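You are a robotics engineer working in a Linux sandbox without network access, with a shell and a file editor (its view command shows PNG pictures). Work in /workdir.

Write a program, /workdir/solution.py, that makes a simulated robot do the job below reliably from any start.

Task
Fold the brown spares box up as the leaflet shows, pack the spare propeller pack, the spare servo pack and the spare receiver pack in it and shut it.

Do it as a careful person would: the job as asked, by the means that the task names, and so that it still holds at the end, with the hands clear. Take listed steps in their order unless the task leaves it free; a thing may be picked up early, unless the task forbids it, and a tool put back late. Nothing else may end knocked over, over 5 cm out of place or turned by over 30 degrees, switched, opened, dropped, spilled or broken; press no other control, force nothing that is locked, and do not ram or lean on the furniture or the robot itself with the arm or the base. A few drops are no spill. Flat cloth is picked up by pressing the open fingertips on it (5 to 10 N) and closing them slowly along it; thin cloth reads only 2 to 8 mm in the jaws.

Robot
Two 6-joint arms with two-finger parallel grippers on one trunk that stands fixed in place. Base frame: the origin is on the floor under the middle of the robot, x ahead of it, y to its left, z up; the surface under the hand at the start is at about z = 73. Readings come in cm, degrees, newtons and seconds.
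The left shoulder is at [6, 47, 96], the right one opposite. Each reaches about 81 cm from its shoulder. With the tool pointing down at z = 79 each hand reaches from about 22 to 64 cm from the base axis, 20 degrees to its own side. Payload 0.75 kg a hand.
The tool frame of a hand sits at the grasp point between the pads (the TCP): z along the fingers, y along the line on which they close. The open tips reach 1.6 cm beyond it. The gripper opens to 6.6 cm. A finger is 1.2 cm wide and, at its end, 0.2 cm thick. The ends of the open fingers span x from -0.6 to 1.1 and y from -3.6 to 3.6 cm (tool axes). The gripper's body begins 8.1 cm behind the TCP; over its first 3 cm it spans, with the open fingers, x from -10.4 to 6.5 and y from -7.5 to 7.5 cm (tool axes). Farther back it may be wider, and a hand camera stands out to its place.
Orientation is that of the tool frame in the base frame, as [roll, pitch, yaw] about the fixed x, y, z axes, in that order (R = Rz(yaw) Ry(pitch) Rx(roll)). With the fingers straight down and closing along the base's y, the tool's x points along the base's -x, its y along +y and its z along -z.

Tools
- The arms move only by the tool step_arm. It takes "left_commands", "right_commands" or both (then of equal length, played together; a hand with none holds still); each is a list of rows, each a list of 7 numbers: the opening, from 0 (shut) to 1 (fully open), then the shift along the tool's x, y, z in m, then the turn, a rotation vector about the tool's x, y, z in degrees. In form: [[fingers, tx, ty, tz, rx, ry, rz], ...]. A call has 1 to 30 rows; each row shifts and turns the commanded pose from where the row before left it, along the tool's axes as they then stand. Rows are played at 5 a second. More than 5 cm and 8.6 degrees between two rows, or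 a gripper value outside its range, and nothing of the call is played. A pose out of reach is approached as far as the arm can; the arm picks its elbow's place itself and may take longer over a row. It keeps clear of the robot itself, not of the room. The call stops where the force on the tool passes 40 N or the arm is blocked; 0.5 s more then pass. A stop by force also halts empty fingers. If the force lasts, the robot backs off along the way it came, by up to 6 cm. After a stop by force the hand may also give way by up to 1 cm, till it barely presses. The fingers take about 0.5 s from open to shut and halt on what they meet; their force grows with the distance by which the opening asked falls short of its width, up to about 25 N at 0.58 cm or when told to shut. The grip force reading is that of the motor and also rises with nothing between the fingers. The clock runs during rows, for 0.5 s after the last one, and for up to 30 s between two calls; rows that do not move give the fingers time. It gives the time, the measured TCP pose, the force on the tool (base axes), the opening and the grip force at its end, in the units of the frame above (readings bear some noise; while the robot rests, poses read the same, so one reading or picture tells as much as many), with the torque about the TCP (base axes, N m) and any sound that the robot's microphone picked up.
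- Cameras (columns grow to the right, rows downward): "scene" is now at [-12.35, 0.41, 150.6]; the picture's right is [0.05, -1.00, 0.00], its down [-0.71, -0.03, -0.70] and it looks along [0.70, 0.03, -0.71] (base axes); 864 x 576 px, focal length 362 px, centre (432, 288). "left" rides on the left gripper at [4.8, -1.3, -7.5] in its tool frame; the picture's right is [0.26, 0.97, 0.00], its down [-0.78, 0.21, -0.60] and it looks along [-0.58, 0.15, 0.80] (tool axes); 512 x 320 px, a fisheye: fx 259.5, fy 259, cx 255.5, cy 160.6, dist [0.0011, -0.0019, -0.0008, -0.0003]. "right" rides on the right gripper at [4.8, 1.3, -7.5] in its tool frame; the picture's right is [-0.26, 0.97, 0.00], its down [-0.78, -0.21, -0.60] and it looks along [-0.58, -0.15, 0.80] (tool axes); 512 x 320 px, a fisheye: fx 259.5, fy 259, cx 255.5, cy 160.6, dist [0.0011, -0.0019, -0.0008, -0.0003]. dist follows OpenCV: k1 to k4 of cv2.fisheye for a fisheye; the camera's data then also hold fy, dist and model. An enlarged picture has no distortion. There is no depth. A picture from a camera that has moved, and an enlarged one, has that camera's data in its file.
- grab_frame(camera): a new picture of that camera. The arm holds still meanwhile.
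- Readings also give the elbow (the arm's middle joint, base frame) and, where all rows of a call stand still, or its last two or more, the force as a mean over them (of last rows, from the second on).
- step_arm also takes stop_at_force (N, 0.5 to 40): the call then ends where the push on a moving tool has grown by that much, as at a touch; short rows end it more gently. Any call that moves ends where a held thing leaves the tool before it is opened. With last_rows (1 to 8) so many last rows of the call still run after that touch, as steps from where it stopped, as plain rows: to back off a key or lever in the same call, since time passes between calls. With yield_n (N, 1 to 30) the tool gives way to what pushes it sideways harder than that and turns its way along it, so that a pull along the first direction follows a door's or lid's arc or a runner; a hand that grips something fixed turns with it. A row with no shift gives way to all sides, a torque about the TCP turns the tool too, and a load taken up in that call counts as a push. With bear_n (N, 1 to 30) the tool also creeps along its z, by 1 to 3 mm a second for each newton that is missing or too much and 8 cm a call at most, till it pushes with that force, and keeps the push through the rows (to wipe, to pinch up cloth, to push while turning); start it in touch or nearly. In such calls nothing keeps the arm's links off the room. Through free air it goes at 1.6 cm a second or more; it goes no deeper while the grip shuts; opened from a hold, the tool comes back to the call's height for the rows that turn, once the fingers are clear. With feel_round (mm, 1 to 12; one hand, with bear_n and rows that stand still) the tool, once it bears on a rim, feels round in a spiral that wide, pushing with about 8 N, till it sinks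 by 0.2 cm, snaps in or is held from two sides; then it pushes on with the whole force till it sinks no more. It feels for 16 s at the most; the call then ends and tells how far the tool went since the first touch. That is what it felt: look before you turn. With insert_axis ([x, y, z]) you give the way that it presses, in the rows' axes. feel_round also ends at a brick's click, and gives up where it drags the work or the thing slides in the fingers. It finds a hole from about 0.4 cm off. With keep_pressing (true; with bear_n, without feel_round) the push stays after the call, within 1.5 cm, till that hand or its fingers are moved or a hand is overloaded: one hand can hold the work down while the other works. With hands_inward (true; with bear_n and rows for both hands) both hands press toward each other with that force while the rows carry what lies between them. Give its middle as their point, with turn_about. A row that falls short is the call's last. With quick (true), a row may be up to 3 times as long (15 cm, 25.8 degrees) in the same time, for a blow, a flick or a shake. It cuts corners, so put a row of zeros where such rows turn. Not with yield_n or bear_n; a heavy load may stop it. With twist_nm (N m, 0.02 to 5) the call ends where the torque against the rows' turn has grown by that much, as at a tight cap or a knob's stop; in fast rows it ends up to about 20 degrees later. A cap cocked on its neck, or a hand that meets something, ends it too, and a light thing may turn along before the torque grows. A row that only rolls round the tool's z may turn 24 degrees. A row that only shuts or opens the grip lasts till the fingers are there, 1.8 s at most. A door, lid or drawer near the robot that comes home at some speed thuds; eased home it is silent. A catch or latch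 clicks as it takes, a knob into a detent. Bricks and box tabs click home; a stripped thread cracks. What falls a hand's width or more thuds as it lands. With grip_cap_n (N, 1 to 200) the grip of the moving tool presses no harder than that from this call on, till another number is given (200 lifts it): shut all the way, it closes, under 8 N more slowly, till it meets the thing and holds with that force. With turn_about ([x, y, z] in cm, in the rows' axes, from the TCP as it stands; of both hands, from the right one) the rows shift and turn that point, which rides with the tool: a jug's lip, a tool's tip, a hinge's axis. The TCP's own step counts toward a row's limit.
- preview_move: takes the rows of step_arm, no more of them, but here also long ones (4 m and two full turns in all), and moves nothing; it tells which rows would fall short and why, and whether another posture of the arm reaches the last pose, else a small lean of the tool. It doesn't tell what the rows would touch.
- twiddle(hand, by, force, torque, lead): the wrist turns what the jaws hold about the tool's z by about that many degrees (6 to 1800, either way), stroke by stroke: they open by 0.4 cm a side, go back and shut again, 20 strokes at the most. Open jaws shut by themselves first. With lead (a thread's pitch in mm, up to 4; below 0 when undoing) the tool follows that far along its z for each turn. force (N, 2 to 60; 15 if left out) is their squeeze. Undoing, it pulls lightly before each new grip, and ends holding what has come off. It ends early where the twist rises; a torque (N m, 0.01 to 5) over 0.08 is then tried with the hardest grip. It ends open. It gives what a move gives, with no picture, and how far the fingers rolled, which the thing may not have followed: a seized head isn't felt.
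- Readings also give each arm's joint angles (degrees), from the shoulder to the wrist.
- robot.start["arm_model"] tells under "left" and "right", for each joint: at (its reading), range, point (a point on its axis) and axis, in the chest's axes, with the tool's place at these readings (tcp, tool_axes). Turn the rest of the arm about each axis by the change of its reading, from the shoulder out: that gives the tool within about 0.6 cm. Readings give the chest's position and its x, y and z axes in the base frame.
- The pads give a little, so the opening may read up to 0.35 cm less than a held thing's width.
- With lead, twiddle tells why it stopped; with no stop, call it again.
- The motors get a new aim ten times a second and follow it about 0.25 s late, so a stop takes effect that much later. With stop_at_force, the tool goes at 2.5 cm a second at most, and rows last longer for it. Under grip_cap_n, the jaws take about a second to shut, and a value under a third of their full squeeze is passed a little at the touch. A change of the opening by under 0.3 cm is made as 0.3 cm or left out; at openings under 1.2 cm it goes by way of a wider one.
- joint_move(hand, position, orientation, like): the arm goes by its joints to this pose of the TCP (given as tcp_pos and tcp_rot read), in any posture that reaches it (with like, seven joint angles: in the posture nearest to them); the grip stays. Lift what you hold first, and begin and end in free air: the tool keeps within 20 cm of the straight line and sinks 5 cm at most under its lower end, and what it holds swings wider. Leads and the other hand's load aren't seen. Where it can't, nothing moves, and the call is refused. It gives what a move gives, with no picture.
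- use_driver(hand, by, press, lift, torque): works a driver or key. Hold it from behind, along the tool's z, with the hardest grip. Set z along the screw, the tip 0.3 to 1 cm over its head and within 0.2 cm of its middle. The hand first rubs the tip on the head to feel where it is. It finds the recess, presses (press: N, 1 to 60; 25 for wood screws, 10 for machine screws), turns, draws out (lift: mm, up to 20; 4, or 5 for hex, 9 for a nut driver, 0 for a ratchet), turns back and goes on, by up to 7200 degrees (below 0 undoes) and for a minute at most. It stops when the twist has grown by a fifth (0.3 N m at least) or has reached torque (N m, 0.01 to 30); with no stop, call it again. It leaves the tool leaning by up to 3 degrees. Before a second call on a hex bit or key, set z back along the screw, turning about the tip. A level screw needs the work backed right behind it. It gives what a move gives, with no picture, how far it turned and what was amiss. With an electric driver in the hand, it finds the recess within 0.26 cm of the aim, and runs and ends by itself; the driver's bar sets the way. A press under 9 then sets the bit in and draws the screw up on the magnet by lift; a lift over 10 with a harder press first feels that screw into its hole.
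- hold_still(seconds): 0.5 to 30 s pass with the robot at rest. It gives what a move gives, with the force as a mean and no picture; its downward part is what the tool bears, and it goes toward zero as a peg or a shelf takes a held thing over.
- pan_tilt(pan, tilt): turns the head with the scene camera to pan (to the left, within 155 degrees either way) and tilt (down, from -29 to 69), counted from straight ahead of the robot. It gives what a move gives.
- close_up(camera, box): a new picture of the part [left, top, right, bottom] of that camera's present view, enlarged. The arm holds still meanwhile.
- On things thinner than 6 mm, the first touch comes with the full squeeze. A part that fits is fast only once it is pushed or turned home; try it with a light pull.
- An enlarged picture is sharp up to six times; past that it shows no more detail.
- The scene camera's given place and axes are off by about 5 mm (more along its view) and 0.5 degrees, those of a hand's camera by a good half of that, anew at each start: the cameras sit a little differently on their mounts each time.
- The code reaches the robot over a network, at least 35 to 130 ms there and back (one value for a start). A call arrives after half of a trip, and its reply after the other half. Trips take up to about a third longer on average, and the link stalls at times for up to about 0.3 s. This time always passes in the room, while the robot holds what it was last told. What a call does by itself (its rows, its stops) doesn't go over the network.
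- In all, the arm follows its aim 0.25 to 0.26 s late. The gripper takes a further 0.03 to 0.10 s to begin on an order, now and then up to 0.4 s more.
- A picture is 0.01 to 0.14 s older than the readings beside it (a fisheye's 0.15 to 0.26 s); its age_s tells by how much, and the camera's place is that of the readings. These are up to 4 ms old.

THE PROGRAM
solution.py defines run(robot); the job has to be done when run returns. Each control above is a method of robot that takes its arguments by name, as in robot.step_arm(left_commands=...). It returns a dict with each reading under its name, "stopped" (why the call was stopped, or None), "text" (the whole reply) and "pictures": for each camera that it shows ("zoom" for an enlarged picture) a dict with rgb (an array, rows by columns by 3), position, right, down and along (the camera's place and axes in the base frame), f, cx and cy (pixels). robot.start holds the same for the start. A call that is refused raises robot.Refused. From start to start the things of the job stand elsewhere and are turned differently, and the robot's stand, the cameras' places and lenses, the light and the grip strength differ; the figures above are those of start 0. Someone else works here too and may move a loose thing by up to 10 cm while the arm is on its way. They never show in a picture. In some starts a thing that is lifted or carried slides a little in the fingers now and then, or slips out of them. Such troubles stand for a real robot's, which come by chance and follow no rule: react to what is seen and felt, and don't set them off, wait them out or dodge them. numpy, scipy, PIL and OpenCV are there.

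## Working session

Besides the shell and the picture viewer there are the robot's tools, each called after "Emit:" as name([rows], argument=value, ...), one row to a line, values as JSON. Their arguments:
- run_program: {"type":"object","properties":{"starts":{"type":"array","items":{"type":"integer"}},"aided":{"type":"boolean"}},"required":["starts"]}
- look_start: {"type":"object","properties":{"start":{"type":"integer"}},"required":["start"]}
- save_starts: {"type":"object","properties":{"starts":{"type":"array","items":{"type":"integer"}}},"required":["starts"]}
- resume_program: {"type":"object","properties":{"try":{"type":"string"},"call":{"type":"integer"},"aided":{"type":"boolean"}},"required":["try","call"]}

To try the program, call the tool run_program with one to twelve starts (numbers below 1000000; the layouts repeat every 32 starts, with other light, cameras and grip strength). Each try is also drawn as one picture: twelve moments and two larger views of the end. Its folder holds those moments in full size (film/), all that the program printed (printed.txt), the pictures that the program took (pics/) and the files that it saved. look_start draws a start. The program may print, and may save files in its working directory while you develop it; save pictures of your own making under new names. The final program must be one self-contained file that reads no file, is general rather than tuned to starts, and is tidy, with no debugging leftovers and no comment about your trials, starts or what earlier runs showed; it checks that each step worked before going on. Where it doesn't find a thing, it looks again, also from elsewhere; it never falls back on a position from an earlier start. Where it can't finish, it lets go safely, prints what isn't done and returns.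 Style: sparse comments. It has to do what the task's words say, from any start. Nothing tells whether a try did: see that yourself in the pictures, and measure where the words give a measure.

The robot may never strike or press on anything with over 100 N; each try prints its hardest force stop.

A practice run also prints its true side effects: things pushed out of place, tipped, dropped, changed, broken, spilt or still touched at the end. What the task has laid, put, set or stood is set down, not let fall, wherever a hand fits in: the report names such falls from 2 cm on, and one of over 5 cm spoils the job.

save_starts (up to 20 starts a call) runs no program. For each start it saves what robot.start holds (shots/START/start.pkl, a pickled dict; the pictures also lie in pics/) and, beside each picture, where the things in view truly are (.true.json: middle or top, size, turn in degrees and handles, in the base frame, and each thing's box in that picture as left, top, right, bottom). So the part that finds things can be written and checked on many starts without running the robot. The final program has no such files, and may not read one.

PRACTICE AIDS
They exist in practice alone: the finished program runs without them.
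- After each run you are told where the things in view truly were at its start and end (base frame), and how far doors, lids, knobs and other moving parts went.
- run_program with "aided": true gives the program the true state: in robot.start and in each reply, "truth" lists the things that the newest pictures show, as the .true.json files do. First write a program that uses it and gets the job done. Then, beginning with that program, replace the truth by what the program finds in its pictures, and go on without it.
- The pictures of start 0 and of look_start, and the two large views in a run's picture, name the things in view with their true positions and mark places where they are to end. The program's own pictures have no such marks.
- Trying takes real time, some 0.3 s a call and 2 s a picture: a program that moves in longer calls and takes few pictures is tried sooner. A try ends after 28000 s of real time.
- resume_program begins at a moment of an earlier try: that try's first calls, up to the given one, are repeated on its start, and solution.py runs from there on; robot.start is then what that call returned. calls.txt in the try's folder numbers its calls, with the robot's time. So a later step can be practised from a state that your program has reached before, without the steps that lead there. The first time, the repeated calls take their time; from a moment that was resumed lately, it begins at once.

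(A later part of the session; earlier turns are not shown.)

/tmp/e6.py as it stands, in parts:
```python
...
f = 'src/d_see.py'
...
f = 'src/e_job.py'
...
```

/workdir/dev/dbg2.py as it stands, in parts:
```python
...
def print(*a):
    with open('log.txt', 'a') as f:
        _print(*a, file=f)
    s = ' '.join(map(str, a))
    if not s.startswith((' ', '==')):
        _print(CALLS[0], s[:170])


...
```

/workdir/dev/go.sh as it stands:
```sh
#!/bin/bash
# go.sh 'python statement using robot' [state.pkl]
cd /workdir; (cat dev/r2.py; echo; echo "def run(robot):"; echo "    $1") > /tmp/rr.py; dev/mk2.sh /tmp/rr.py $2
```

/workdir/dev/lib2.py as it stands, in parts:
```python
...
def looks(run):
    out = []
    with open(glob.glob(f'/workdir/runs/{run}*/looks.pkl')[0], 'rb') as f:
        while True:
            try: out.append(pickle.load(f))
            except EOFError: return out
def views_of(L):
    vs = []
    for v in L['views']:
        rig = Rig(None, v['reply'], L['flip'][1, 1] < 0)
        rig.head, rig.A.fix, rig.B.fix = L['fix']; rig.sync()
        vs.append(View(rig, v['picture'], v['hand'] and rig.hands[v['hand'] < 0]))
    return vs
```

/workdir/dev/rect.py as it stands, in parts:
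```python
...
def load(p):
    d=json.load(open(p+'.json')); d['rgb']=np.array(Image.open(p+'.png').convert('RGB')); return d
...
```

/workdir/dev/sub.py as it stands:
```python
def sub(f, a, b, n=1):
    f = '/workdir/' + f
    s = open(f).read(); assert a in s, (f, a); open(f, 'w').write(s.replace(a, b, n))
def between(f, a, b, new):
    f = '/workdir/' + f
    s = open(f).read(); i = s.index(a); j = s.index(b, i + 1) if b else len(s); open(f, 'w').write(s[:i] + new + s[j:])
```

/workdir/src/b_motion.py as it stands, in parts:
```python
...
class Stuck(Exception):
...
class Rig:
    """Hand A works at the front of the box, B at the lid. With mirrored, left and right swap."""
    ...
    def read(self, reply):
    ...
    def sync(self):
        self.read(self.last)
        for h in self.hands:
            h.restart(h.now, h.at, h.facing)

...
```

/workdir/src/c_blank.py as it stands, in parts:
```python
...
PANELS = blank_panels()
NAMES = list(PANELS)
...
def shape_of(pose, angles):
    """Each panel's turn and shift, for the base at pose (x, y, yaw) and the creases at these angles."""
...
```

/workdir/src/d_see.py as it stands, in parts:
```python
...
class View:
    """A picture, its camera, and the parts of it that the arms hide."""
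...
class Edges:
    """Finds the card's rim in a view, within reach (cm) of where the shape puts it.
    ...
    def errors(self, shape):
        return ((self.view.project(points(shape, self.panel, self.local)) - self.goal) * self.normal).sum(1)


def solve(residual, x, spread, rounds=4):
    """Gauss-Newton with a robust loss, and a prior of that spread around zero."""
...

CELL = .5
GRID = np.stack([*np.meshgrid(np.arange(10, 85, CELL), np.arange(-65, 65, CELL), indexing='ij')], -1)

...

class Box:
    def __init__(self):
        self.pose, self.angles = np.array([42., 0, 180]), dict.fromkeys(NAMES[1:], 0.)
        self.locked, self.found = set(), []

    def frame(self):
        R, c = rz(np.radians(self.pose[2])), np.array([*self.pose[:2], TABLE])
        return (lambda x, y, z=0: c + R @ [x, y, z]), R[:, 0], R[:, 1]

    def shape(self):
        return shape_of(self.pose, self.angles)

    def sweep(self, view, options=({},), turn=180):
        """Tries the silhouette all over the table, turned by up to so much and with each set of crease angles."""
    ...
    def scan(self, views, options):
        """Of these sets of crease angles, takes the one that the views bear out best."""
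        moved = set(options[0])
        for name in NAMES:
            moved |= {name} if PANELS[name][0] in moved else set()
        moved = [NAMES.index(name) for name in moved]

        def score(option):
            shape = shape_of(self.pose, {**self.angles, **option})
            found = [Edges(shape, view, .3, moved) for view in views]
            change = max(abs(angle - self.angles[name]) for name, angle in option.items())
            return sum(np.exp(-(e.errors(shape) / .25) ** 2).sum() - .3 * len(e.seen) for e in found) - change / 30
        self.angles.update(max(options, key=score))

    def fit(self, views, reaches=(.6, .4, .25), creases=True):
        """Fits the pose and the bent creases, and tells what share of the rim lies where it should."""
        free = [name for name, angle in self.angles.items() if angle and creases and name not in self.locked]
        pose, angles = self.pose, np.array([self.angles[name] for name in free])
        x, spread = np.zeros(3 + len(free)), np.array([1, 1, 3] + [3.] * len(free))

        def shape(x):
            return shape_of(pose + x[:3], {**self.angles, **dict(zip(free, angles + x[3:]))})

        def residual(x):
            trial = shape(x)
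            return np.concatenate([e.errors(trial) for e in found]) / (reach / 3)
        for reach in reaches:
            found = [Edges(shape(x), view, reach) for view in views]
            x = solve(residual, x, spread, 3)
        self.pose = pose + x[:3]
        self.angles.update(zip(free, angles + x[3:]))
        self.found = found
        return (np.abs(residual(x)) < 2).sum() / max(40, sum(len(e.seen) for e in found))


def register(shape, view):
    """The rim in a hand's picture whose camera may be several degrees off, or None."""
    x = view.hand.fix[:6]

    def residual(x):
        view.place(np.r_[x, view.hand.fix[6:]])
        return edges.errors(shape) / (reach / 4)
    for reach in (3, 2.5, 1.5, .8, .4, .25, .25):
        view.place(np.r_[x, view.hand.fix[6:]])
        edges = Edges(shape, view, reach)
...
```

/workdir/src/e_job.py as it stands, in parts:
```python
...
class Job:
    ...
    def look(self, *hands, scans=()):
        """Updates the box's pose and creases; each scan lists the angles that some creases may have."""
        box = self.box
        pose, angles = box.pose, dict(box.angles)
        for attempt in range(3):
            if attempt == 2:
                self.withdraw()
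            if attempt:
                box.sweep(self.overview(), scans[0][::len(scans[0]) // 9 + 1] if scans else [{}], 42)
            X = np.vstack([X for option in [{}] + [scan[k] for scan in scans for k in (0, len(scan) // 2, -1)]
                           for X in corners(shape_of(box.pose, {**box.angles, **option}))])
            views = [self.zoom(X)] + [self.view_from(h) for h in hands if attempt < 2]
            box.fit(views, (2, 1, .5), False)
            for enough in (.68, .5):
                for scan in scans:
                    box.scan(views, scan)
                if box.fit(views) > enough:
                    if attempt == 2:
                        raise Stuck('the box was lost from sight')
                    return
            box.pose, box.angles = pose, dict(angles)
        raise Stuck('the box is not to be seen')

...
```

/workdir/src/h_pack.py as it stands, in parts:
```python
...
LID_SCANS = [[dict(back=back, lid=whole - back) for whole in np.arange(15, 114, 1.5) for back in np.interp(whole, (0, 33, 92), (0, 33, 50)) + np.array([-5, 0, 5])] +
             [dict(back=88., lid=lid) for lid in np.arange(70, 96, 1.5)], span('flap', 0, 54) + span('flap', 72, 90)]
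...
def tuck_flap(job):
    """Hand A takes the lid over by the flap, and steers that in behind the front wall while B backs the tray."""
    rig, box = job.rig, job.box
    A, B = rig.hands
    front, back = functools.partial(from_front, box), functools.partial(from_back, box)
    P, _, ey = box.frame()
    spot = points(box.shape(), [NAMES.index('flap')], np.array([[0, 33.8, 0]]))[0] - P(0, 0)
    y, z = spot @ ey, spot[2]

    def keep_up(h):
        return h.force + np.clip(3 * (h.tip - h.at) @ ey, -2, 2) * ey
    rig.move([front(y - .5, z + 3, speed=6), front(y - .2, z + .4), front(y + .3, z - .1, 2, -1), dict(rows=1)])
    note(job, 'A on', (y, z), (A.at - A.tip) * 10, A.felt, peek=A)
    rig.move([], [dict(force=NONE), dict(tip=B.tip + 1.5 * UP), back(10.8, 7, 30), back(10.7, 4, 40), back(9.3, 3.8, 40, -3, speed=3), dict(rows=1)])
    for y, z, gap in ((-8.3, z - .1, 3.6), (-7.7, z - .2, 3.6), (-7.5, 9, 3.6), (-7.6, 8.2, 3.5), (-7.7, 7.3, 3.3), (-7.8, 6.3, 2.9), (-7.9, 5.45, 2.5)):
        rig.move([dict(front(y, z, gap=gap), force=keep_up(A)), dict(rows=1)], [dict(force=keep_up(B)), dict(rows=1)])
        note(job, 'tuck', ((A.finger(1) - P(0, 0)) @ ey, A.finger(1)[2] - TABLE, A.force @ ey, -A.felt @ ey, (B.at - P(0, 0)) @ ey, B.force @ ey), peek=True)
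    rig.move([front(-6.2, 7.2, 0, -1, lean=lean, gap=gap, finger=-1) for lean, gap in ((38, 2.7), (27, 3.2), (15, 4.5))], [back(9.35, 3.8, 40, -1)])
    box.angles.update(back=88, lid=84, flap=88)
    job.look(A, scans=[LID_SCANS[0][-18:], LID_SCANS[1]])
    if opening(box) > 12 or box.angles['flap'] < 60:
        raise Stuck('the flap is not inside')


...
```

```bash
cd /workdir && python3 - <<'P'
exec(open('/workdir/dev/sub.py').read())
sub('src/e_job.py','''        pose, angles = box.pose, dict(box.angles)
        for attempt in range(3):
            if attempt == 2:''','''        pose, angles, fits = box.pose, dict(box.angles), []
        for attempt in range(3):
            if attempt == 2:''')
sub('src/e_job.py','''            box.fit(views, (2, 1, .5), False)
            for enough in (.68, .5):
                for scan in scans:
                    box.scan(views, scan)
                if box.fit(views) > enough:
                    if attempt == 2:
                        raise Stuck('the box was lost from sight')
                    return
            box.pose, box.angles = pose, dict(angles)
''','''            fits.append((box.match(views, scans), box.pose, dict(box.angles)))
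            share, box.pose, box.angles = max(fits, key=lambda fit: fit[0])
            if share > (FAIR if attempt else GOOD):
                if attempt == 2:
                    raise Stuck('the box was lost from sight')
                return
            box.pose, box.angles = pose, dict(angles)
''')
sub('src/d_see.py','''        return (np.abs(residual(x)) < 2).sum() / max(40, sum(len(e.seen) for e in found))
''','''        return (np.abs(residual(x)) < 2).sum() / max(40, sum(len(e.seen) for e in found))

    def match(self, views, scans):
        self.fit(views, (2, 1, .5), False)
        for _ in range(2):
            for scan in scans:
                self.scan(views, scan)
            share = self.fit(views)
            if share > GOOD:
                break
        return share
''')
sub('src/d_see.py','''CELL = .5
''','''CELL, GOOD, FAIR = .5, .68, .5
''')
P
grep -n "GOOD\|FAIR" src/*.py; grep -n "box.angles\b[^[.]" src/*.py | head -20; dev/go.sh 'probe2(resume(robot, BLOB))' runs/126_start381/state_130.pkl
```

```text
src/d_see.py:131:CELL, GOOD, FAIR = .5, .68, .5
src/d_see.py:214:            if share > GOOD:
src/e_job.py:104:            if share > (FAIR if attempt else GOOD):grep: Unmatched [, [^, [:, [., or [=
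```

Emit:
resume_program(try="125_start381", call=531, aided=true)

```text
start 381: the program ran to its end; ended at 988 s after 12 calls; force stops 0; side effects: none; picture: runs/133_start381/film.png
truly, at the start (base frame, cm): brown spares box middle [41.4, 6.1, 73.1], turned 151.0 degrees; spare propeller pack middle [34.3, -35.6, 73.9], turned -62.0 degrees; brown spares box inside top [41.4, 6.0, 73.3], turned 151.0 degrees; spare servo pack middle [30.3, 26.2, 74.0], turned 106.0 degrees; spare receiver pack middle [56.8, 28.0, 74.0], turned -168.0 degrees; brown spares box right lid wing middle [21.6, -8.9, 73.1], turned to 0.0 degrees (shut 90.0, open 0.0); brown spares box lid middle [30.5, -13.5, 73.1], turned to 0.0 degrees (shut 90.0, open 0.0); brown spares box back wall middle [35.8, -3.9, 73.1], turned to -0.0 degrees (shut 90.0, open 0.0); brown spares box right back ear middle [26.3, 1.5, 73.1], turned to 0.0 degrees (shut 90.0, open 0.0); brown spares box inner wall middle [49.7, 20.9, 73.1], turned to 0.0 degrees (shut 90.0, open 0.0); brown spares box right front ear middle [37.6, 21.8, 73.1], turned to -0.0 degrees (shut 90.0, open 0.0); brown spares box wall top middle [48.4, 18.6, 73.1], turned to -0.0 degrees (shut 90.0, open 0.0); brown spares box front wall middle [47.1, 16.2, 73.1], turned to -0.0 degrees (shut 90.0, open 0.0); brown spares box left lid wing middle [39.1, -18.7, 73.1], turned to 0.0 degrees (shut 90.0, open 0.0); brown spares box lid flap middle [25.3, -22.7, 73.1], turned to 0.0 degrees (shut 90.0, open 0.0); brown spares box left back ear middle [45.5, -9.2, 73.1], turned to 0.0 degrees (shut 90.0, open 0.0)
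truly, at the end (base frame, cm): brown spares box middle [37.8, 5.7, 73.1], turned 173.0 degrees; spare propeller pack middle [37.1, 1.2, 74.2], turned 173.0 degrees; brown spares box inside top [37.8, 5.5, 73.3], turned 173.0 degrees; spare servo pack middle [34.8, 9.4, 74.3], turned 83.0 degrees; spare receiver pack middle [41.3, 8.1, 74.3], turned 82.0 degrees; brown spares box wall top middle [39.0, 14.5, 77.9], turned to 82.2 degrees (shut 90.0, open 0.0); brown spares box lid flap middle [36.7, -3.3, 95.3], turned to 37.8 degrees (shut 90.0, open 0.0); brown spares box front wall middle [39.0, 14.8, 75.5], turned to 89.4 degrees (shut 90.0, open 0.0); brown spares box inner wall middle [38.9, 14.1, 75.6], turned to 96.8 degrees (shut 90.0, open 0.0); brown spares box lid middle [36.4, -5.5, 85.3], turned to 47.0 degrees (shut 90.0, open 0.0); brown spares box right lid wing middle [28.6, -2.6, 85.4], turned to 92.4 degrees (shut 90.0, open 0.0); brown spares box right side middle [29.3, 6.8, 75.5], turned to 89.6 degrees (shut 90.0, open 0.0)
truly, parts that move: brown spares box right lid wing turns from 90 (shut) to 0 (open) degrees: 0 at the start, 0 to 92.4 on the way, 92.4 at the end; brown spares box lid turns from 90 (shut) to 0 (open) degrees: 0 at the start, 0 to 47 on the way, 47 at the end; brown spares box back wall turns from 90 (shut) to 0 (open) degrees: -0 at the start, -0 to -0 on the way, -0 at the end; brown spares box right back ear turns from 90 (shut) to 0 (open) degrees: 0 at the start, 0 to 0 on the way, 0 at the end; brown spares box inner wall turns from 90 (shut) to 0 (open) degrees: 0 at the start, 0 to 96.8 on the way, 96.8 at the end; brown spares box right front ear turns from 90 (shut) to 0 (open) degrees: -0 at the start, -0 to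 -0 on the way, -0 at the end; brown spares box wall top turns from 90 (shut) to 0 (open) degrees: -0 at the start, -0 to 82.2 on the way, 82.2 at the end; brown spares box front wall turns from 90 (shut) to 0 (open) degrees: -0 at the start, -0 to 89.4 on the way, 89.4 at the end
```

```bash
cd /workdir && cat runs/133_start381/log.txt | cut -c1-220; cat runs/133_start381/calls.txt | tail -14 | cut -c1-160; ls runs/133_start381 runs/133_start381/pics | head -40
```

```text
 133 look 37.0,2.9,173 e[-0.8 -2.8 0] q0.01 rs=90 fw=89 top=82(+6) iw=97(-6) lid=47(+41) rw=92(-2) flap=38(+40)
 136 look 37.4,6.0,173 e[-0.4 0.3 -0.3] q0.73 lid=47 flap=38(-4)
 139 look 37.4,6.0,173 e[-0.4 0.3 -0.3] q0.70 lid=47(+2) flap=38(-6)
 142 look 37.4,6.0,173 e[-0.4 0.3 -0.3] q0.70 lid=47(+2) flap=38(-8)
530 895.8 s joint_move
531 897.6 s joint_move
532 897.7 s close_up
533 909.4 s close_up
534 916.0 s close_up
535 925.8 s close_up
536 935.1 s close_up
537 941.9 s close_up
538 948.1 s close_up
539 956.4 s close_up
540 963.3 s close_up
541 970.7 s close_up
542 982.0 s close_up
543 988.2 s close_up
runs/133_start381:
calls.txt
film
film.png
log.txt
looks.pkl
pics
printed.txt
solution.py

runs/133_start381/pics:
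593_zoom.json
593_zoom.png
594_zoom.json
594_zoom.png
595_zoom.json
595_zoom.png
596_zoom.json
596_zoom.png
597_zoom.json
597_zoom.png
598_zoom.json
598_zoom.png
599_zoom.json
599_zoom.png
601_zoom.json
601_zoom.png
602_zoom.json
602_zoom.png
603_zoom.json
603_zoom.png
604_zoom.json
604_zoom.png
605_zoom.json
605_zoom.png
```

```bash
cd /workdir && cat dev/regress.py; cat dev/lib2.py
```

```text
"""python3 dev/regress.py key run...: redo the looks whose scans name that crease"""
exec(open('/workdir/dev/lib2.py').read().replace('[a-d]', '[a-h]'))
key = sys.argv[1]
for run in sys.argv[2:]:
    out = []
    for l in looks(run):
        if any(key in str(list(s[0])) for s in l['scans']):
            box = Box(); box.pose, box.angles = l['before']['pose'], dict(l['before']['angles']); vs = views_of(l)
            box.locked = {k for k, a in box.angles.items() if a in (90, 80, 99)}
            box.fit(vs, (2, 1, .5), False)
            for enough in (.68, .5):
                for s in l['scans']: box.scan(vs, LID_SCANS[1] if s[-1] == {'flap': 99.} else s)
                q = box.fit(vs)
                if q > enough: break
            names = [n for s in l['scans'] for n in s[0]]
            out.append(f"{l['call']}:" + ','.join(f"{box.angles[n] - l['true'].get(n, 0):+.0f}" for n in names) + f"q{q * 100:.0f}")
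    print(run[4:], *out, flush=True)
import pickle, json, glob, sys, time
for f in sorted(glob.glob('/workdir/src/[a-d]_*.py')):
    exec(compile(open(f).read(), f, 'exec'))
from PIL import Image
np.set_printoptions(suppress=True, linewidth=170, precision=2)
def sheet(ims, cols, name='/tmp/m.png', scale=1):
    h, w = max(i.shape[0] for i in ims), max(i.shape[1] for i in ims)
    ims = [np.pad(i, ((0, h - i.shape[0]), (0, w - i.shape[1]), (0, 0))) for i in ims]
    ims = ims + [np.zeros_like(ims[0])] * (-len(ims) % cols)
    im = np.vstack([np.hstack(ims[k:k + cols]) for k in range(0, len(ims), cols)])
    Image.fromarray(cv2.resize(im, None, fx=scale, fy=scale, interpolation=cv2.INTER_AREA)).save(name)
def draw(e):
    im = e.view.rgb.astype(np.uint8).copy()
    im[e.view.hidden > 0, 2] = 110
    for p, ok, d in zip(e.uv, e.seen, e.dashed):
        cv2.circle(im, tuple(np.round(p).astype(int).tolist()), 1, ((0, 255, 255) if d else (0, 255, 0)) if ok else (255, 0, 0), -1)
    return im
def truth_of(k):
    T = {}
    for c in ('left', 'right', 'scene'):
        T.update({x['name']: x for x in list(json.load(open(f'/workdir/shots/{k}/pics/000_{c}.true.json')).values())[1]})
    return T
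def true_pose(T):
    b = T['brown spares box']
    return np.array([*b['centre'][:2], b['yaw'] % 360])
def looks(run):
    out = []
    with open(glob.glob(f'/workdir/runs/{run}*/looks.pkl')[0], 'rb') as f:
        while True:
            try: out.append(pickle.load(f))
            except EOFError: return out
def views_of(L):
    vs = []
    for v in L['views']:
        rig = Rig(None, v['reply'], L['flip'][1, 1] < 0)
        rig.head, rig.A.fix, rig.B.fix = L['fix']; rig.sync()
        vs.append(View(rig, v['picture'], v['hand'] and rig.hands[v['hand'] < 0]))
    return vs
```

View /workdir/runs/133_start381/pics/594_zoom.png

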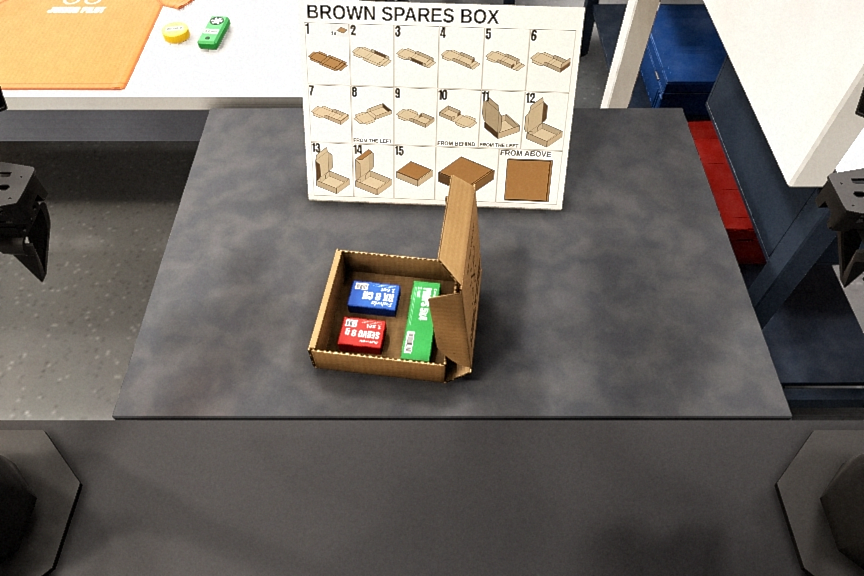

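```bash
cd /workdir && cat > /tmp/t1.py <<'P'
exec(open('/workdir/dev/lib2.py').read().replace('[a-d]', '[a-h]'))
L = looks('133')[0]
v = L['views'][0]
rig = Rig(None, v['reply'], L['flip'][1, 1] < 0)
rig.head, rig.A.fix, rig.B.fix = L['fix']; rig.sync()
def pic(n):
    d = json.load(open(f'/workdir/runs/133_start381/pics/{n}_zoom.json'))
    d = {k: np.array(x) if isinstance(x, list) else x for k, x in d.items()}
    d['rgb'] = np.array(Image.open(f'/workdir/runs/133_start381/pics/{n}_zoom.png').convert('RGB'))
    return d
print(json.load(open('/workdir/runs/133_start381/pics/594_zoom.json')))
box = Box(); box.pose, box.angles = L['before']['pose'], dict(L['before']['angles'])
box.locked = {'front', 'top', 'inner', *((n, s) for n in ('side', 'front ear') for s in (1, -1))}
over, z = View(rig, pic(594)), View(rig, pic(595))
opts = LID_SCANS[0][::len(LID_SCANS[0]) // 9 + 1]
print([(round(o['back']), round(o['lid'])) for o in opts])
P0, A0 = box.pose, dict(box.angles)
box.sweep(over, opts, 42)
print(box.pose, box.angles['back'], box.angles['lid'])
print(box.match([z], LID_SCANS), box.pose, box.angles['back'], box.angles['lid'], box.angles['flap'])
for o in opts:
    box.pose, box.angles = P0, dict(A0)
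    box.sweep(over, [o], 42); p = box.pose
    q = box.fit([z], (2, 1, .5), False); p2 = box.pose
    print(o, p, round(q, 2), p2, round(box.match([z], LID_SCANS), 2), box.pose, [round(box.angles[k]) for k in ('back', 'lid', 'flap')], sum(len(e.goal) for e in box.found), sum(len(e.seen) for e in box.found))
P
python3 /tmp/t1.py
```

```text
{'position': [-13.28, -0.0, 149.27], 'right': [-0.0005, -1.0, 0.0], 'down': [-0.819, 0.0004, -0.5738], 'along': [0.5738, -0.0003, -0.819], 'f': 628.4, 'cx': 432.9, 'cy': 306.3, 'age_s': 0.034}
[(10, 5), (27, 0), (40, -1), (34, 19), (42, 22), (51, 26), (44, 46), (50, 52), (88, 73)]
[ 38.   8. 179.] 44.42372881355932 45.57627118644068
0.3958333333333333 [ 38.12   6.83 180.58] 49.59319868656876 40.48109032153421 72.66508722815666
{'back': np.float64(10.0), 'lid': np.float64(5.0)} [ 55.5   5.  212. ] 0.13 [ 55.11   4.66 211.67] 0.09 [ 54.77   4.43 211.27] [48, 18, 87] 29 264
{'back': np.float64(27.0), 'lid': np.float64(0.0)} [ 38.5   8.5 212. ] 0.11 [ 39.05   8.67 210.63] 0.11 [ 39.25   8.44 210.22] [88, 92, 87] 29 226
{'back': np.float64(39.728813559322035), 'lid': np.float64(-0.7288135593220346)} [ 38.   8. 212.] 0.09 [ 38.55   7.96 211.45] 0.22 [ 39.39   8.23 209.57] [44, 50, 0] 96 343
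{'back': np.float64(33.61864406779661), 'lid': np.float64(18.88135593220339)} [ 37.5   7.  212. ] 0.15 [ 37.64   6.38 211.45] 0.17 [ 38.16   6.23 211.69] [88, 92, 87] 40 221
{'back': np.float64(42.07627118644068), 'lid': np.float64(22.423728813559322)} [ 37.5   5.5 212. ] 0.15 [ 37.61   5.06 210.27] 0.13 [ 38.03   4.95 210.78] [93, 93, 87] 38 234
{'back': np.float64(50.53389830508475), 'lid': np.float64(25.966101694915253)} [ 37.5   9.  188. ] 0.23 [ 38.05   8.87 181.28] 0.25 [ 37.35   9.41 178.02] [88, 85, 75] 66 255
{'back': np.float64(44.42372881355932), 'lid': np.float64(45.57627118644068)} [ 38.   8. 179.] 0.52 [ 37.84   7.06 179.94] 0.4 [ 37.95   6.78 180.49] [50, 40, 73] 177 384
{'back': np.float64(50.0), 'lid': np.float64(52.0)} [ 37.5   6.  173. ] 0.74 [ 37.43   5.95 172.81] 0.54 [ 37.36   5.99 172.98] [49, 41, 22] 249 437
{'back': 88.0, 'lid': np.float64(73.0)} [ 37.5   3.  173. ] 0.42 [ 37.1    3.03 172.99] 0.6 [ 36.94   3.19 172.89] [87, 90, 0] 143 224
```

```bash
cd /workdir && nproc && ls runs/*/looks.pkl | wc -l && cat > /tmp/t2.py <<'P'
exec(open('/tmp/t1.py').read().split("print(json")[0])
from multiprocessing import Pool
LOCK = {'front', 'top', 'inner', *((n, s) for n in ('side', 'front ear') for s in (1, -1))}
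over, z = View(rig, pic(594)), View(rig, pic(593))
def carried(names):
    moved = set(names)
    for name in NAMES:
        moved |= {name} if PANELS[name][0] in moved else set()
    return [NAMES.index(name) for name in moved]
def fit_panels(box, views, panels, reaches):
    pose = box.pose; x = np.zeros(3)
    for reach in reaches:
        found = [Edges(shape_of(pose + x, box.angles), view, reach, panels) for view in views]
        x = solve(lambda x: np.concatenate([e.errors(shape_of(pose + x, box.angles)) for e in found]) / (reach / 3), x, np.array([1, 1, 3.]), 3)
    box.pose = pose + x
def matchA(box, views, scans, reaches):
    loose = carried([n for s in scans for n in s[0]])
    fit_panels(box, views, [k for k in range(len(NAMES)) if k not in loose], reaches)
    p = box.pose
    for _ in range(2):
        for scan in scans: box.scan(views, scan)
        share = box.fit(views)
        if share > GOOD: break
    return share, p
def one(a):
    pose, ang = a
    box = Box(); box.locked = LOCK
    box.pose, box.angles = np.array(pose, float), {**L['before']['angles'], **dict(zip(('back', 'lid', 'flap'), ang))}
    q, p = matchA(box, [z], LID_SCANS, (3, 2, 1, .5))
    return f"{pose} {ang} -> {p} q{q:.2f} {box.pose} {[round(box.angles[k]) for k in ('back', 'lid', 'flap')]}"
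cv2.setNumThreads(1)
with Pool(4) as pool:
    for r in pool.imap(one, list(itertools.product([(37.1, 4, 173), (37, 3.2, 173), (36, 6, 176), (37.1, 1, 170), (38, 8, 179)], [(88, 84, 88), (87, 70, 52)]))): print(r)
P
time python3 /tmp/t2.py
```

```text
2
110
(37.1, 4, 173) (88, 84, 88) -> [ 37.51   5.99 172.86] q0.75 [ 37.36   5.99 172.79] [49, 47, 40]
(37.1, 4, 173) (87, 70, 52) -> [ 37.48   5.99 173.01] q0.74 [ 37.36   5.99 172.77] [49, 47, 40]
(37, 3.2, 173) (88, 84, 88) -> [ 37.51   5.99 172.85] q0.75 [ 37.36   5.99 172.79] [49, 47, 40]
(37, 3.2, 173) (87, 70, 52) -> [ 37.49   6.   173.01] q0.74 [ 37.36   6.   172.77] [49, 47, 40]
(36, 6, 176) (88, 84, 88) -> [ 37.5    5.99 172.86] q0.75 [ 37.36   5.99 172.79] [49, 47, 40]
(36, 6, 176) (87, 70, 52) -> [ 37.48   6.02 173.1 ] q0.76 [ 37.37   5.99 172.87] [49, 47, 42]
(37.1, 1, 170) (88, 84, 88) -> [ 37.04   1.97 173.74] q0.28 [ 36.92   1.94 173.89] [88, 90, 78]
(37.1, 1, 170) (87, 70, 52) -> [ 36.99   1.98 173.34] q0.27 [ 36.92   1.94 173.89] [88, 90, 72]
(38, 8, 179) (88, 84, 88) -> [ 37.51   6.   172.89] q0.74 [ 37.36   6.   172.77] [49, 47, 40]
(38, 8, 179) (87, 70, 52) -> [ 37.49   6.02 173.14] q0.76 [ 37.37   5.99 172.87] [49, 47, 42]
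real	0m29.370s
user	0m56.672s
sys	0m0.437s
```

```bash
cd /workdir && python3 - <<'P'
exec(open('/workdir/dev/sub.py').read())
sub('src/d_see.py','''        moved = set(options[0])
        for name in NAMES:
            moved |= {name} if PANELS[name][0] in moved else set()
        moved = [NAMES.index(name) for name in moved]

        def score(option):''','''        moved = moved_by([options])

        def score(option):''')
sub('src/d_see.py','''class Box:
''','''def moved_by(scans):
    moved = {name for scan in scans for name in scan[0]}
    for name in NAMES:
        moved |= {name} if PANELS[name][0] in moved else set()
    return [NAMES.index(name) for name in moved]


class Box:
''')
sub('src/d_see.py','''    def fit(self, views, reaches=(.6, .4, .25), creases=True):''','''    def fit(self, views, reaches=(.6, .4, .25), creases=True, panels=None):''')
sub('src/d_see.py','''            found = [Edges(shape(x), view, reach) for view in views]''','''            found = [Edges(shape(x), view, reach, panels) for view in views]''')
sub('src/d_see.py','''        self.fit(views, (2, 1, .5), False)
        for _ in range(2):
            for scan in scans:
''','''        """Fits the pose and then the creases. A second round goes by the panels whose angles are not in doubt."""
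        for reaches, panels in (((2, 1, .5), None), ((3, 2, 1, .5), np.setdiff1d(range(len(NAMES)), moved_by(scans)))):
            self.fit(views, reaches, False, panels)
            for scan in scans:
''')
P
cat > /tmp/t3.py <<'P'
exec(open('/workdir/dev/lib2.py').read().replace('[a-d]', '[a-h]'))
from multiprocessing import Pool
cv2.setNumThreads(1)
def one(run):
    out = []
    for l in looks(run):
        def fresh():
            box = Box(); box.pose, box.angles = l['before']['pose'], dict(l['before']['angles'])
            box.locked = {k for k, a in box.angles.items() if a in (90, 80, 99, 88, 91) and l['angles'][k] == a}
            return box
        try: vs = views_of(l)
        except Exception as e: continue
        box = fresh()
        box.fit(vs, (2, 1, .5), False)
        for s in l['scans']: box.scan(vs, s)
        q1 = box.fit(vs)
        if q1 > GOOD:
            out.append(None); continue
        def err(box, q):
            d = (box.pose - l['true_pose'] + 180) % 360 - 180
            return f"q{q:.2f} e{np.round(d, 1)} " + ','.join(f"{box.angles[n] - l['true'].get(n, 0):+.0f}" for s in l['scans'] for n in s[0])
        first = err(box, q1)
        for s in l['scans']: box.scan(vs, s)
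        old = err(box, box.fit(vs))
        box = fresh()
        new = err(box, box.match(vs, l['scans']))
        out.append(f"{run} {l['call']} {[list(s[0]) for s in l['scans']]} first {first} | old {old} | new {new}")
    return out
runs = [f.split('/')[-2] for f in sorted(glob.glob('/workdir/runs/*/looks.pkl')) if int(f.split('/')[-2].split('_')[0]) >= 85]
n = 0
with Pool(2) as pool:
    for r in pool.imap(one, runs):
        n += len(r)
        for x in r:
            if x: print(x, flush=True)
print(n, 'looks')
P
time timeout 560 python3 /tmp/t3.py
```

```text
086_start10 343 [] first q0.64 e[ 0.8 -0.1  0.4]  | old q0.64 e[ 0.8 -0.1  0.4]  | new q0.64 e[ 0.8 -0.1  0.4] 
086_start11 364 [] first q0.68 e[-0.1 -0.1 -1.1]  | old q0.68 e[-0.1 -0.1 -1.1]  | new q0.68 e[-0.1 -0.1 -1.1] 
086_start11 465 [['lid']] first q0.19 e[-0.6 -3.8 -1.8] +12 | old q0.19 e[-0.6 -3.8 -1.8] +12 | new q0.19 e[-0.6 -3.8 -1.8] +13
086_start11 480 [['lid']] first q0.39 e[-0.6 -5.7  0.4] +65 | old q0.40 e[-0.6 -5.8  0.4] +64 | new q0.39 e[-0.5 -4.5 -0.5] +66
086_start11 484 [['back', 'lid'], ['flap']] first q0.29 e[-0.6 -5.6 -0.8] +22,+70,+19 | old q0.30 e[-0.6 -5.6 -0.7] +22,+70,+19 | new q0.34 e[-0.5 -4.4 -0.4] +23,+69,+19
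086_start11 501 [] first q0.60 e[-0.3 -0.1 -1.5]  | old q0.60 e[-0.3 -0.1 -1.5]  | new q0.60 e[-0.3 -0.1 -1.6] 
086_start11 513 [['lid']] first q0.21 e[-0.8 -3.3 -2.5] +12 | old q0.25 e[-0.8 -3.2 -2.6] +11 | new q0.19 e[-0.8 -3.5 -2. ] +11
086_start11 528 [['lid']] first q0.31 e[-0.8 -5.9 -0.3] +65 | old q0.39 e[-0.8 -6.2  0.2] +64 | new q0.36 e[-0.7 -4.6 -0. ] +63
086_start11 532 [['back', 'lid'], ['flap']] first q0.32 e[-0.9 -6.  -0.9] -18,+15,-10 | old q0.30 e[-0.8 -6.  -0.3] +22,+69,+19 | new q0.31 e[-0.7 -4.8 -0.8] -24,+18,-8
086_start11 549 [] first q0.56 e[-0.3 -0.1 -1.2]  | old q0.55 e[-0.3 -0.1 -1.2]  | new q0.56 e[-0.3 -0.1 -1.2] 
086_start11 555 [['lid']] first q0.51 e[-0.2 -0.2 -1.1] +4 | old q0.50 e[-0.2 -0.2 -1.1] +4 | new q0.50 e[-0.2 -0.2 -1.1] +4
086_start11 561 [['lid']] first q0.21 e[-0.6 -3.1 -1.4] +10 | old q0.24 e[-0.6 -3.  -1.1] +9 | new q0.54 e[-0.1 -0.2 -0.6] -2
086_start11 576 [['lid']] first q0.15 e[-1.  -6.1 -1.5] +30 | old q0.16 e[-1.  -6.1 -1.7] +29 | new q0.32 e[-0.7 -4.9  0.7] +67
086_start9 468 [['lid']] first q0.68 e[ 0.3 -0.2 -0.2] +2 | old q0.68 e[ 0.3 -0.2 -0.2] +1 | new q0.68 e[ 0.3 -0.2 -0.2] +1
086_start9 471 [['lid']] first q0.67 e[ 0.2 -0.2 -0.2] +1 | old q0.67 e[ 0.2 -0.2 -0.2] +1 | new q0.68 e[ 0.2 -0.2 -0.3] +1
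089_start51 299 [] first q0.63 e[-0.3  0.  -0.7]  | old q0.63 e[-0.3  0.  -0.7]  | new q0.63 e[-0.3  0.  -0.6] 
089_start51 488 [['lid']] first q0.66 e[-0.2  0.1  0.4] +2 | old q0.66 e[-0.2  0.1  0.4] +2 | new q0.66 e[-0.2  0.1  0.4] +2
089_start61 370 [] first q0.65 e[-0.2  0.2  0. ]  | old q0.65 e[-0.2  0.2  0. ]  | new q0.65 e[-0.2  0.2  0. ] 
089_start61 528 [['lid']] first q0.64 e[-0.3  0.3 -0. ] +1 | old q0.64 e[-0.3  0.3 -0.1] +1 | new q0.64 e[-0.3  0.3 -0.1] +1
real	9m20.025s
user	0m0.873s
sys	0m0.186s
```

```bash
cd /workdir && python3 - <<'P'
exec(open('/workdir/dev/sub.py').read())
sub('src/e_job.py','''        pose, angles, fits = box.pose, dict(box.angles), []
''','''        pose, angles = box.pose, dict(box.angles)
''')
sub('src/e_job.py','''            fits.append((box.match(views, scans), box.pose, dict(box.angles)))
            share, box.pose, box.angles = max(fits, key=lambda fit: fit[0])
            if share > (FAIR if attempt else GOOD):
''','''            if box.match(views, scans) > .5:
''')
sub('src/d_see.py','''CELL, GOOD, FAIR = .5, .68, .5
''','''CELL = .5
''')
sub('src/d_see.py','share > GOOD','share > .68')
P
diff bak/src_123/e_job.py src/e_job.py; diff bak/src_123/d_see.py src/d_see.py; for r in 126 127 128 129; do echo "--- $r"; cat runs/${r}_start381/log.txt | cut -c1-200 | tail -22; done
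```

```text
102,109c102,105
<             box.fit(views, (2, 1, .5), False)
<             for enough in (.68, .5):
<                 for scan in scans:
<                     box.scan(views, scan)
<                 if box.fit(views) > enough:
<                     if attempt == 2:
<                         raise Stuck('the box was lost from sight')
<                     return
---
>             if box.match(views, scans) > .5:
>                 if attempt == 2:
>                     raise Stuck('the box was lost from sight')
>                 return
147a148,154
> def moved_by(scans):
>     moved = {name for scan in scans for name in scan[0]}
>     for name in NAMES:
>         moved |= {name} if PANELS[name][0] in moved else set()
>     return [NAMES.index(name) for name in moved]
> 
> 
176,179c183
<         moved = set(options[0])
<         for name in NAMES:
<             moved |= {name} if PANELS[name][0] in moved else set()
<         moved = [NAMES.index(name) for name in moved]
---
>         moved = moved_by([options])
188c192
<     def fit(self, views, reaches=(.6, .4, .25), creases=True):
---
>     def fit(self, views, reaches=(.6, .4, .25), creases=True, panels=None):
201c205
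<             found = [Edges(shape(x), view, reach) for view in views]
---
>             found = [Edges(shape(x), view, reach, panels) for view in views]
206a211,221
> 
>     def match(self, views, scans):
>         """Fits the pose and then the creases. A second round goes by the panels whose angles are not in doubt."""
>         for reaches, panels in (((2, 1, .5), None), ((3, 2, 1, .5), np.setdiff1d(range(len(NAMES)), moved_by(scans)))):
>             self.fit(views, reaches, False, panels)
>             for scan in scans:
>                 self.scan(views, scan)
>             share = self.fit(views)
>             if share > .68:
>                 break
>         return share
--- 126
 8 look 41.5,6.2,151 e[0.1 0.1 -0.2] q0.82 
 67 look 41.0,6.3,151 e[-0.4 0.2 -0.1] q0.82 
== 0 find the box @67
 68 find propeller head True true 34.3,-35.6,-62 z73.9 tilt0 e[-0.1 0.2 0.6]
 69 find servo head True true 30.3,26.2,106 z74.0 tilt0 e[-0.4 0.3 -1.3]
 70 find receiver head True true 56.8,28.0,-168 z74.0 tilt0 e[-0.3 0.3 -1.1]
 80 grip propeller 3.80 [-0.2 0.6 5] 0.15 [-0.3 0.1 -0.3 0] 
 85 over 0.25 [-0.3 -0.2 -0.3 0] 
 87 set 3.80 [-2 -0.5 5] [-0.3 -0 -0.1] 
 90 find propeller head True true 34.2,-42.2,0 z73.9 tilt0 e[-0.1 0.2 0.5]
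  >>98 stopped in row 1 (left hand): the held thing left the tool; the commanded pose is now the measured one
 100 grip servo 4.32 [0.5 0.4 4.5] 0.10 [-0.5 0.5 -0.4 0] 
 105 over 0.20 [0.2 0.7 -0.4 1] 
 107 set 4.32 [-2.4 1.6 11] [-0.2 0.1 0] 
 110 find servo head True true 30.3,29.7,45 z74.0 tilt0 e[-0.4 0.3 0.1]
 119 grip receiver 4.29 [-3.7 1.1 3] -0.40 [-0.7 -0.5 -0.7 0] 
 124 over -0.40 [-0.9 -0.4 -0.7 0] 
 126 set 4.29 [2 0.2 1.2] [-0.2 0 -0.2] 
 130 find receiver head True true 54.2,30.6,180 z74.0 tilt0 e[-0.3 0.3 -1]
== 1 make room for folding @130
--- 127
--- 128
 133 find propeller head True true 36.6,-1.1,173 z74.2 tilt0 e[-0.3 0.3 0.8]
 134 find servo head True true 34.3,7.1,83 z74.3 tilt0 e[-0.3 0.4 0.1]
 135 find receiver head True true 40.7,5.8,83 z74.3 tilt0 e[-0.5 0.4 -0.1]
 140 look 36.9,3.6,173 e[-0.4 0.3 0.3] q0.78 rs=90 ls=91 rbe=91 lbe=91 bw=33
 146 look 36.9,3.7,173 e[-0.5 0.3 0.1] q0.73 bw=91 lid=68 flap=52(-3)
 146 opening 21.45 [-2.9 -5 3.3] 
 148 A on [-9.4 10.1] [-2.5 0 -0.8] [-3.8 3.9 1.9] rfe=90 flap=60
 151 tuck [-8.5 9.9 1.5 4.9 9.2 -2.9] flap=77
 153 tuck [-7.9 9.9 2.1 6.8 9.2 -2.6] flap=91
 155 tuck [-7.6 9.1 2.7 6 9.2 -2.3] flap=102
 157 tuck [-7.6 8.2 3.1 2.1 9.2 -2] lid=67 flap=106
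 159 tuck [-7.7 7.2 3 2 9.2 -1.6] lid=73
 161 tuck [-7.7 6.4 2.9 2.7 9.2 -1.4] lid=78 flap=111
  >>162 stopped in row 3 (left hand): the held thing left the tool; the commanded pose is now the measured one
 164 tuck [-7.8 5.3 2.5 0.7 9.2 -1.2] lid=82 flap=114
 167 look 37.0,4.5,174 e[-0.5 0.3 0.5] q0.83 rfe=90 bw=87 lid=86 flap=91(-17)
 169 down [1 -2 2.6] 4.42 lid=95 flap=85
 173 look 36.9,4.6,174 e[-0.5 0.3 -0.3] q0.73 bw=88 lid=95(-4) flap=85(-7)
 174 find propeller head False true 36.8,-0.1,174 z74.2 tilt0 e[0 0 0]
 174 find servo head False true 34.4,8.1,84 z74.3 tilt0 e[0 0 0]
 174 find receiver head False true 40.8,6.8,83 z74.3 tilt0 e[0 0 0]
== 17 shut the lid @174
--- 129
 130 left [0.2 -9 9.8] 3.56 [-4.3 3.6 2.8] 
 130 right [0.4 4.8 6.7] 0.00 [-2.4 -4.6 2.2] 
 132 look 36.9,3.6,173 e[-0.4 0.2 0.1] q0.74 rfe=90 fw=89 top=82(+6) iw=97(-6) rbe=91 lbe=91 bw=90 lid=68 rw=93(-3) lw=92(-2) flap=61(-3)
 133 opening 21.07 [-9.2 9.6] 57.66 cat: runs/127_start381/log.txt: No such file or directory
```

```bash
cd /workdir && python3 - <<'P'
exec(open('/workdir/dev/sub.py').read())
sub('src/h_pack.py','''(-7.5, 9, 3.6), (-7.6, 8.2, 3.5), (-7.7, 7.3, 3.3), (-7.8, 6.3, 2.9), (-7.9, 5.45, 2.5)):''','''(-7.5, 9.2, 3.1), (-7.6, 8.2, 3.1), (-7.7, 7.3, 3.1), (-7.8, 6.3, 2.8), (-7.9, 5.45, 2.5)):''')
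P
grep -n PEEK dev/dbg2.py; dev/go.sh 'steps_from(as_packed(resume(robot, BLOB)), 17)' runs/126_start381/state_130.pkl
```

```text
59:    if peek and TRUE and PEEK:
144:PEEK = True
```

Emit:
resume_program(try="125_start381", call=497, aided=true)

```text
start 381: the program ran to its end; ended at 907 s after 43 calls; force stops 0; side effects: none; picture: runs/134_start381/film.png
truly, at the start (base frame, cm): brown spares box middle [41.4, 6.1, 73.1], turned 151.0 degrees; spare propeller pack middle [34.3, -35.6, 73.9], turned -62.0 degrees; brown spares box inside top [41.4, 6.0, 73.3], turned 151.0 degrees; spare servo pack middle [30.3, 26.2, 74.0], turned 106.0 degrees; spare receiver pack middle [56.8, 28.0, 74.0], turned -168.0 degrees; brown spares box right lid wing middle [21.6, -8.9, 73.1], turned to 0.0 degrees (shut 90.0, open 0.0); brown spares box lid middle [30.5, -13.5, 73.1], turned to 0.0 degrees (shut 90.0, open 0.0); brown spares box back wall middle [35.8, -3.9, 73.1], turned to -0.0 degrees (shut 90.0, open 0.0); brown spares box right back ear middle [26.3, 1.5, 73.1], turned to 0.0 degrees (shut 90.0, open 0.0); brown spares box inner wall middle [49.7, 20.9, 73.1], turned to 0.0 degrees (shut 90.0, open 0.0); brown spares box right front ear middle [37.6, 21.8, 73.1], turned to -0.0 degrees (shut 90.0, open 0.0); brown spares box wall top middle [48.4, 18.6, 73.1], turned to -0.0 degrees (shut 90.0, open 0.0); brown spares box front wall middle [47.1, 16.2, 73.1], turned to -0.0 degrees (shut 90.0, open 0.0); brown spares box left lid wing middle [39.1, -18.7, 73.1], turned to 0.0 degrees (shut 90.0, open 0.0); brown spares box lid flap middle [25.3, -22.7, 73.1], turned to 0.0 degrees (shut 90.0, open 0.0); brown spares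 box left back ear middle [45.5, -9.2, 73.1], turned to 0.0 degrees (shut 90.0, open 0.0)
truly, at the end (base frame, cm): brown spares box middle [37.3, 4.0, 73.1], turned 174.0 degrees; brown spares box inside top [37.3, 3.8, 73.3], turned 174.0 degrees; brown spares box right front ear middle [32.5, 13.4, 75.5], turned to 89.6 degrees (shut 90.0, open 0.0); brown spares box wall top middle [38.2, 12.8, 77.9], turned to 82.3 degrees (shut 90.0, open 0.0); brown spares box front wall middle [38.3, 13.1, 75.5], turned to 89.4 degrees (shut 90.0, open 0.0); brown spares box inner wall middle [38.2, 12.4, 75.6], turned to 96.8 degrees (shut 90.0, open 0.0); brown spares box lid flap middle [38.1, 11.9, 75.4], turned to 85.4 degrees (shut 90.0, open 0.0)
truly, parts that move: brown spares box right lid wing turns from 90 (shut) to 0 (open) degrees: 0 at the start, 0 to 93.1 on the way, 92.9 at the end; brown spares box lid turns from 90 (shut) to 0 (open) degrees: 0 at the start, 0 to 94.3 on the way, 94.3 at the end; brown spares box back wall turns from 90 (shut) to 0 (open) degrees: -0 at the start, -0 to 90.6 on the way, 87.4 at the end; brown spares box right back ear turns from 90 (shut) to 0 (open) degrees: 0 at the start, 0 to 91.1 on the way, 89.4 at the end; brown spares box inner wall turns from 90 (shut) to 0 (open) degrees: 0 at the start, 0 to 96.8 on the way, 96.8 at the end; brown spares box right front ear turns from 90 (shut) to 0 (open) degrees: -0 at the start, -0 to 89.6 on the way, 89.6 at the end; brown spares box wall top turns from 90 (shut) to 0 (open) degrees: -0 at the start, -0 to 82.3 on the way, 82.3 at the end; brown spares box front wall turns from 90 (shut) to 0 (open) degrees: -0 at the start, -0 to 89.5 on the way, 89.4 at the end
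```

```bash
cd /workdir && cut -c1-200 runs/134_start381/log.txt; sed -n 497,535p runs/125_start381/calls.txt | cut -c1-60 | tr '\n' ';'; cat runs/125_start381/printed.txt; echo; cat runs/125_start367/printed.txt; grep -n -i "stop" runs/125_start367/calls.txt | head
```

```text
 131 look 36.8,3.6,173 e[-0.5 0.3 0.3] q0.83 fw=89 top=82(+6) iw=97(-6) rw=93 lw=92 flap=52
 133 find propeller head True true 36.6,-1.1,173 z74.2 tilt0 e[-0.2 0.3 1.1]
 134 find servo head True true 34.3,7.1,83 z74.3 tilt0 e[-0.3 0.4 0.3]
 135 find receiver head True true 40.7,5.8,83 z74.3 tilt0 e[-0.5 0.4 -0.1]
 140 look 36.9,3.6,173 e[-0.4 0.3 0.2] q0.80 rs=90 ls=91 rbe=91 lbe=91 bw=33
 146 look 36.9,3.6,173 e[-0.4 0.3 0.2] q0.71 bw=91 lid=68 flap=52(-3)
 146 opening 20.97 [-2.3 -4.7 3.2] 
 148 A on [-9.4 9.9] [-2 -0.5 -0.1] [-3.5 4.3 1.8] rfe=90 flap=60
 151 tuck [-8.5 9.7 1.3 5.3 9.2 -2.7] flap=78
 153 tuck [-8 9.7 1.9 6.4 9.2 -2.4] flap=90
 155 tuck [-7.7 9.2 2.9 5 9.2 -2.1] flap=100
 157 tuck [-7.7 8.3 3.6 3.1 9.2 -1.7] lid=70 flap=103
 159 tuck [-7.7 7.4 4 3.3 9.2 -1.4] lid=73
 161 tuck [-7.7 6.4 4.1 3.9 9.3 -1.2] lid=79 flap=110
 163 tuck [-7.7 5.7 4 1.9 9.3 -1.1] lid=83
 166 look 36.8,4.2,174 e[-0.5 0.3 -0.2] q0.81 rfe=90 bw=87 lid=85 flap=91(-17)
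 168 down [0.6 -1.5 3] 4.54 lid=94 flap=85
 172 look 36.8,4.3,174 e[-0.5 0.3 0.1] q0.81 bw=87 lid=94(-3) flap=85(-7)
 173 find propeller head False true 36.6,-0.5,174 z74.2 tilt0 e[0 0 0]
 173 find servo head False true 34.2,7.7,84 z74.3 tilt0 e[0 0 0]
 173 find receiver head False true 40.6,6.5,84 z74.3 tilt0 e[0 0 0]
== 17 shut the lid @173
497 846.8 s close_up;498 847.0 s close_up;499 847.1 s close_up;500 847.3 s close_up;501 847.5 s close_up;502 849.6 s joint_move;503 851.8 s joint_move;504 851.8 s close_up;505 851.9 s grab_frame;506 852.0 s grab_frame;507 856.4 s step_arm;508 860.2 s step_arm;509 863.1 s step_arm;510 866.5 s step_arm;511 866.5 s close_up;512 866.6 s grab_frame;513 870.7 s step_arm;514 874.5 s step_arm;515 875.6 s step_arm;516 876.8 s step_arm;517 877.9 s step_arm;518 879.6 s step_arm;519 880.7 s step_arm;520 881.9 s step_arm;521 883.0 s step_arm;522 884.8 s step_arm;523 884.8 s close_up;524 884.9 s grab_frame;525 887.4 s step_arm;526 889.0 s step_arm;527 890.7 s step_arm;528 892.2 s step_arm;529 894.0 s step_arm;530 895.8 s joint_move;531 897.6 s joint_move;532 897.7 s close_up;533 904.2 s close_up;534 904.4 s close_up;535 904.7 s close_up;shut the lid: the flap is not inside
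shut the lid: the box is not to be seen
shut the lid: the servo pack is not to be seen
shut the lid: the servo pack is not to be seen
shut the lid: the servo pack is not to be seen
Not done: shut the lid

fold up the front wall: stopped in row 6 (left hand): the force on the tool passed its limit at 40 N (the readings are from after the stop); the commanded pose is now the measured one
pack the propeller pack: the propeller pack does not lie in its place
The box is folded, packed and shut.
```

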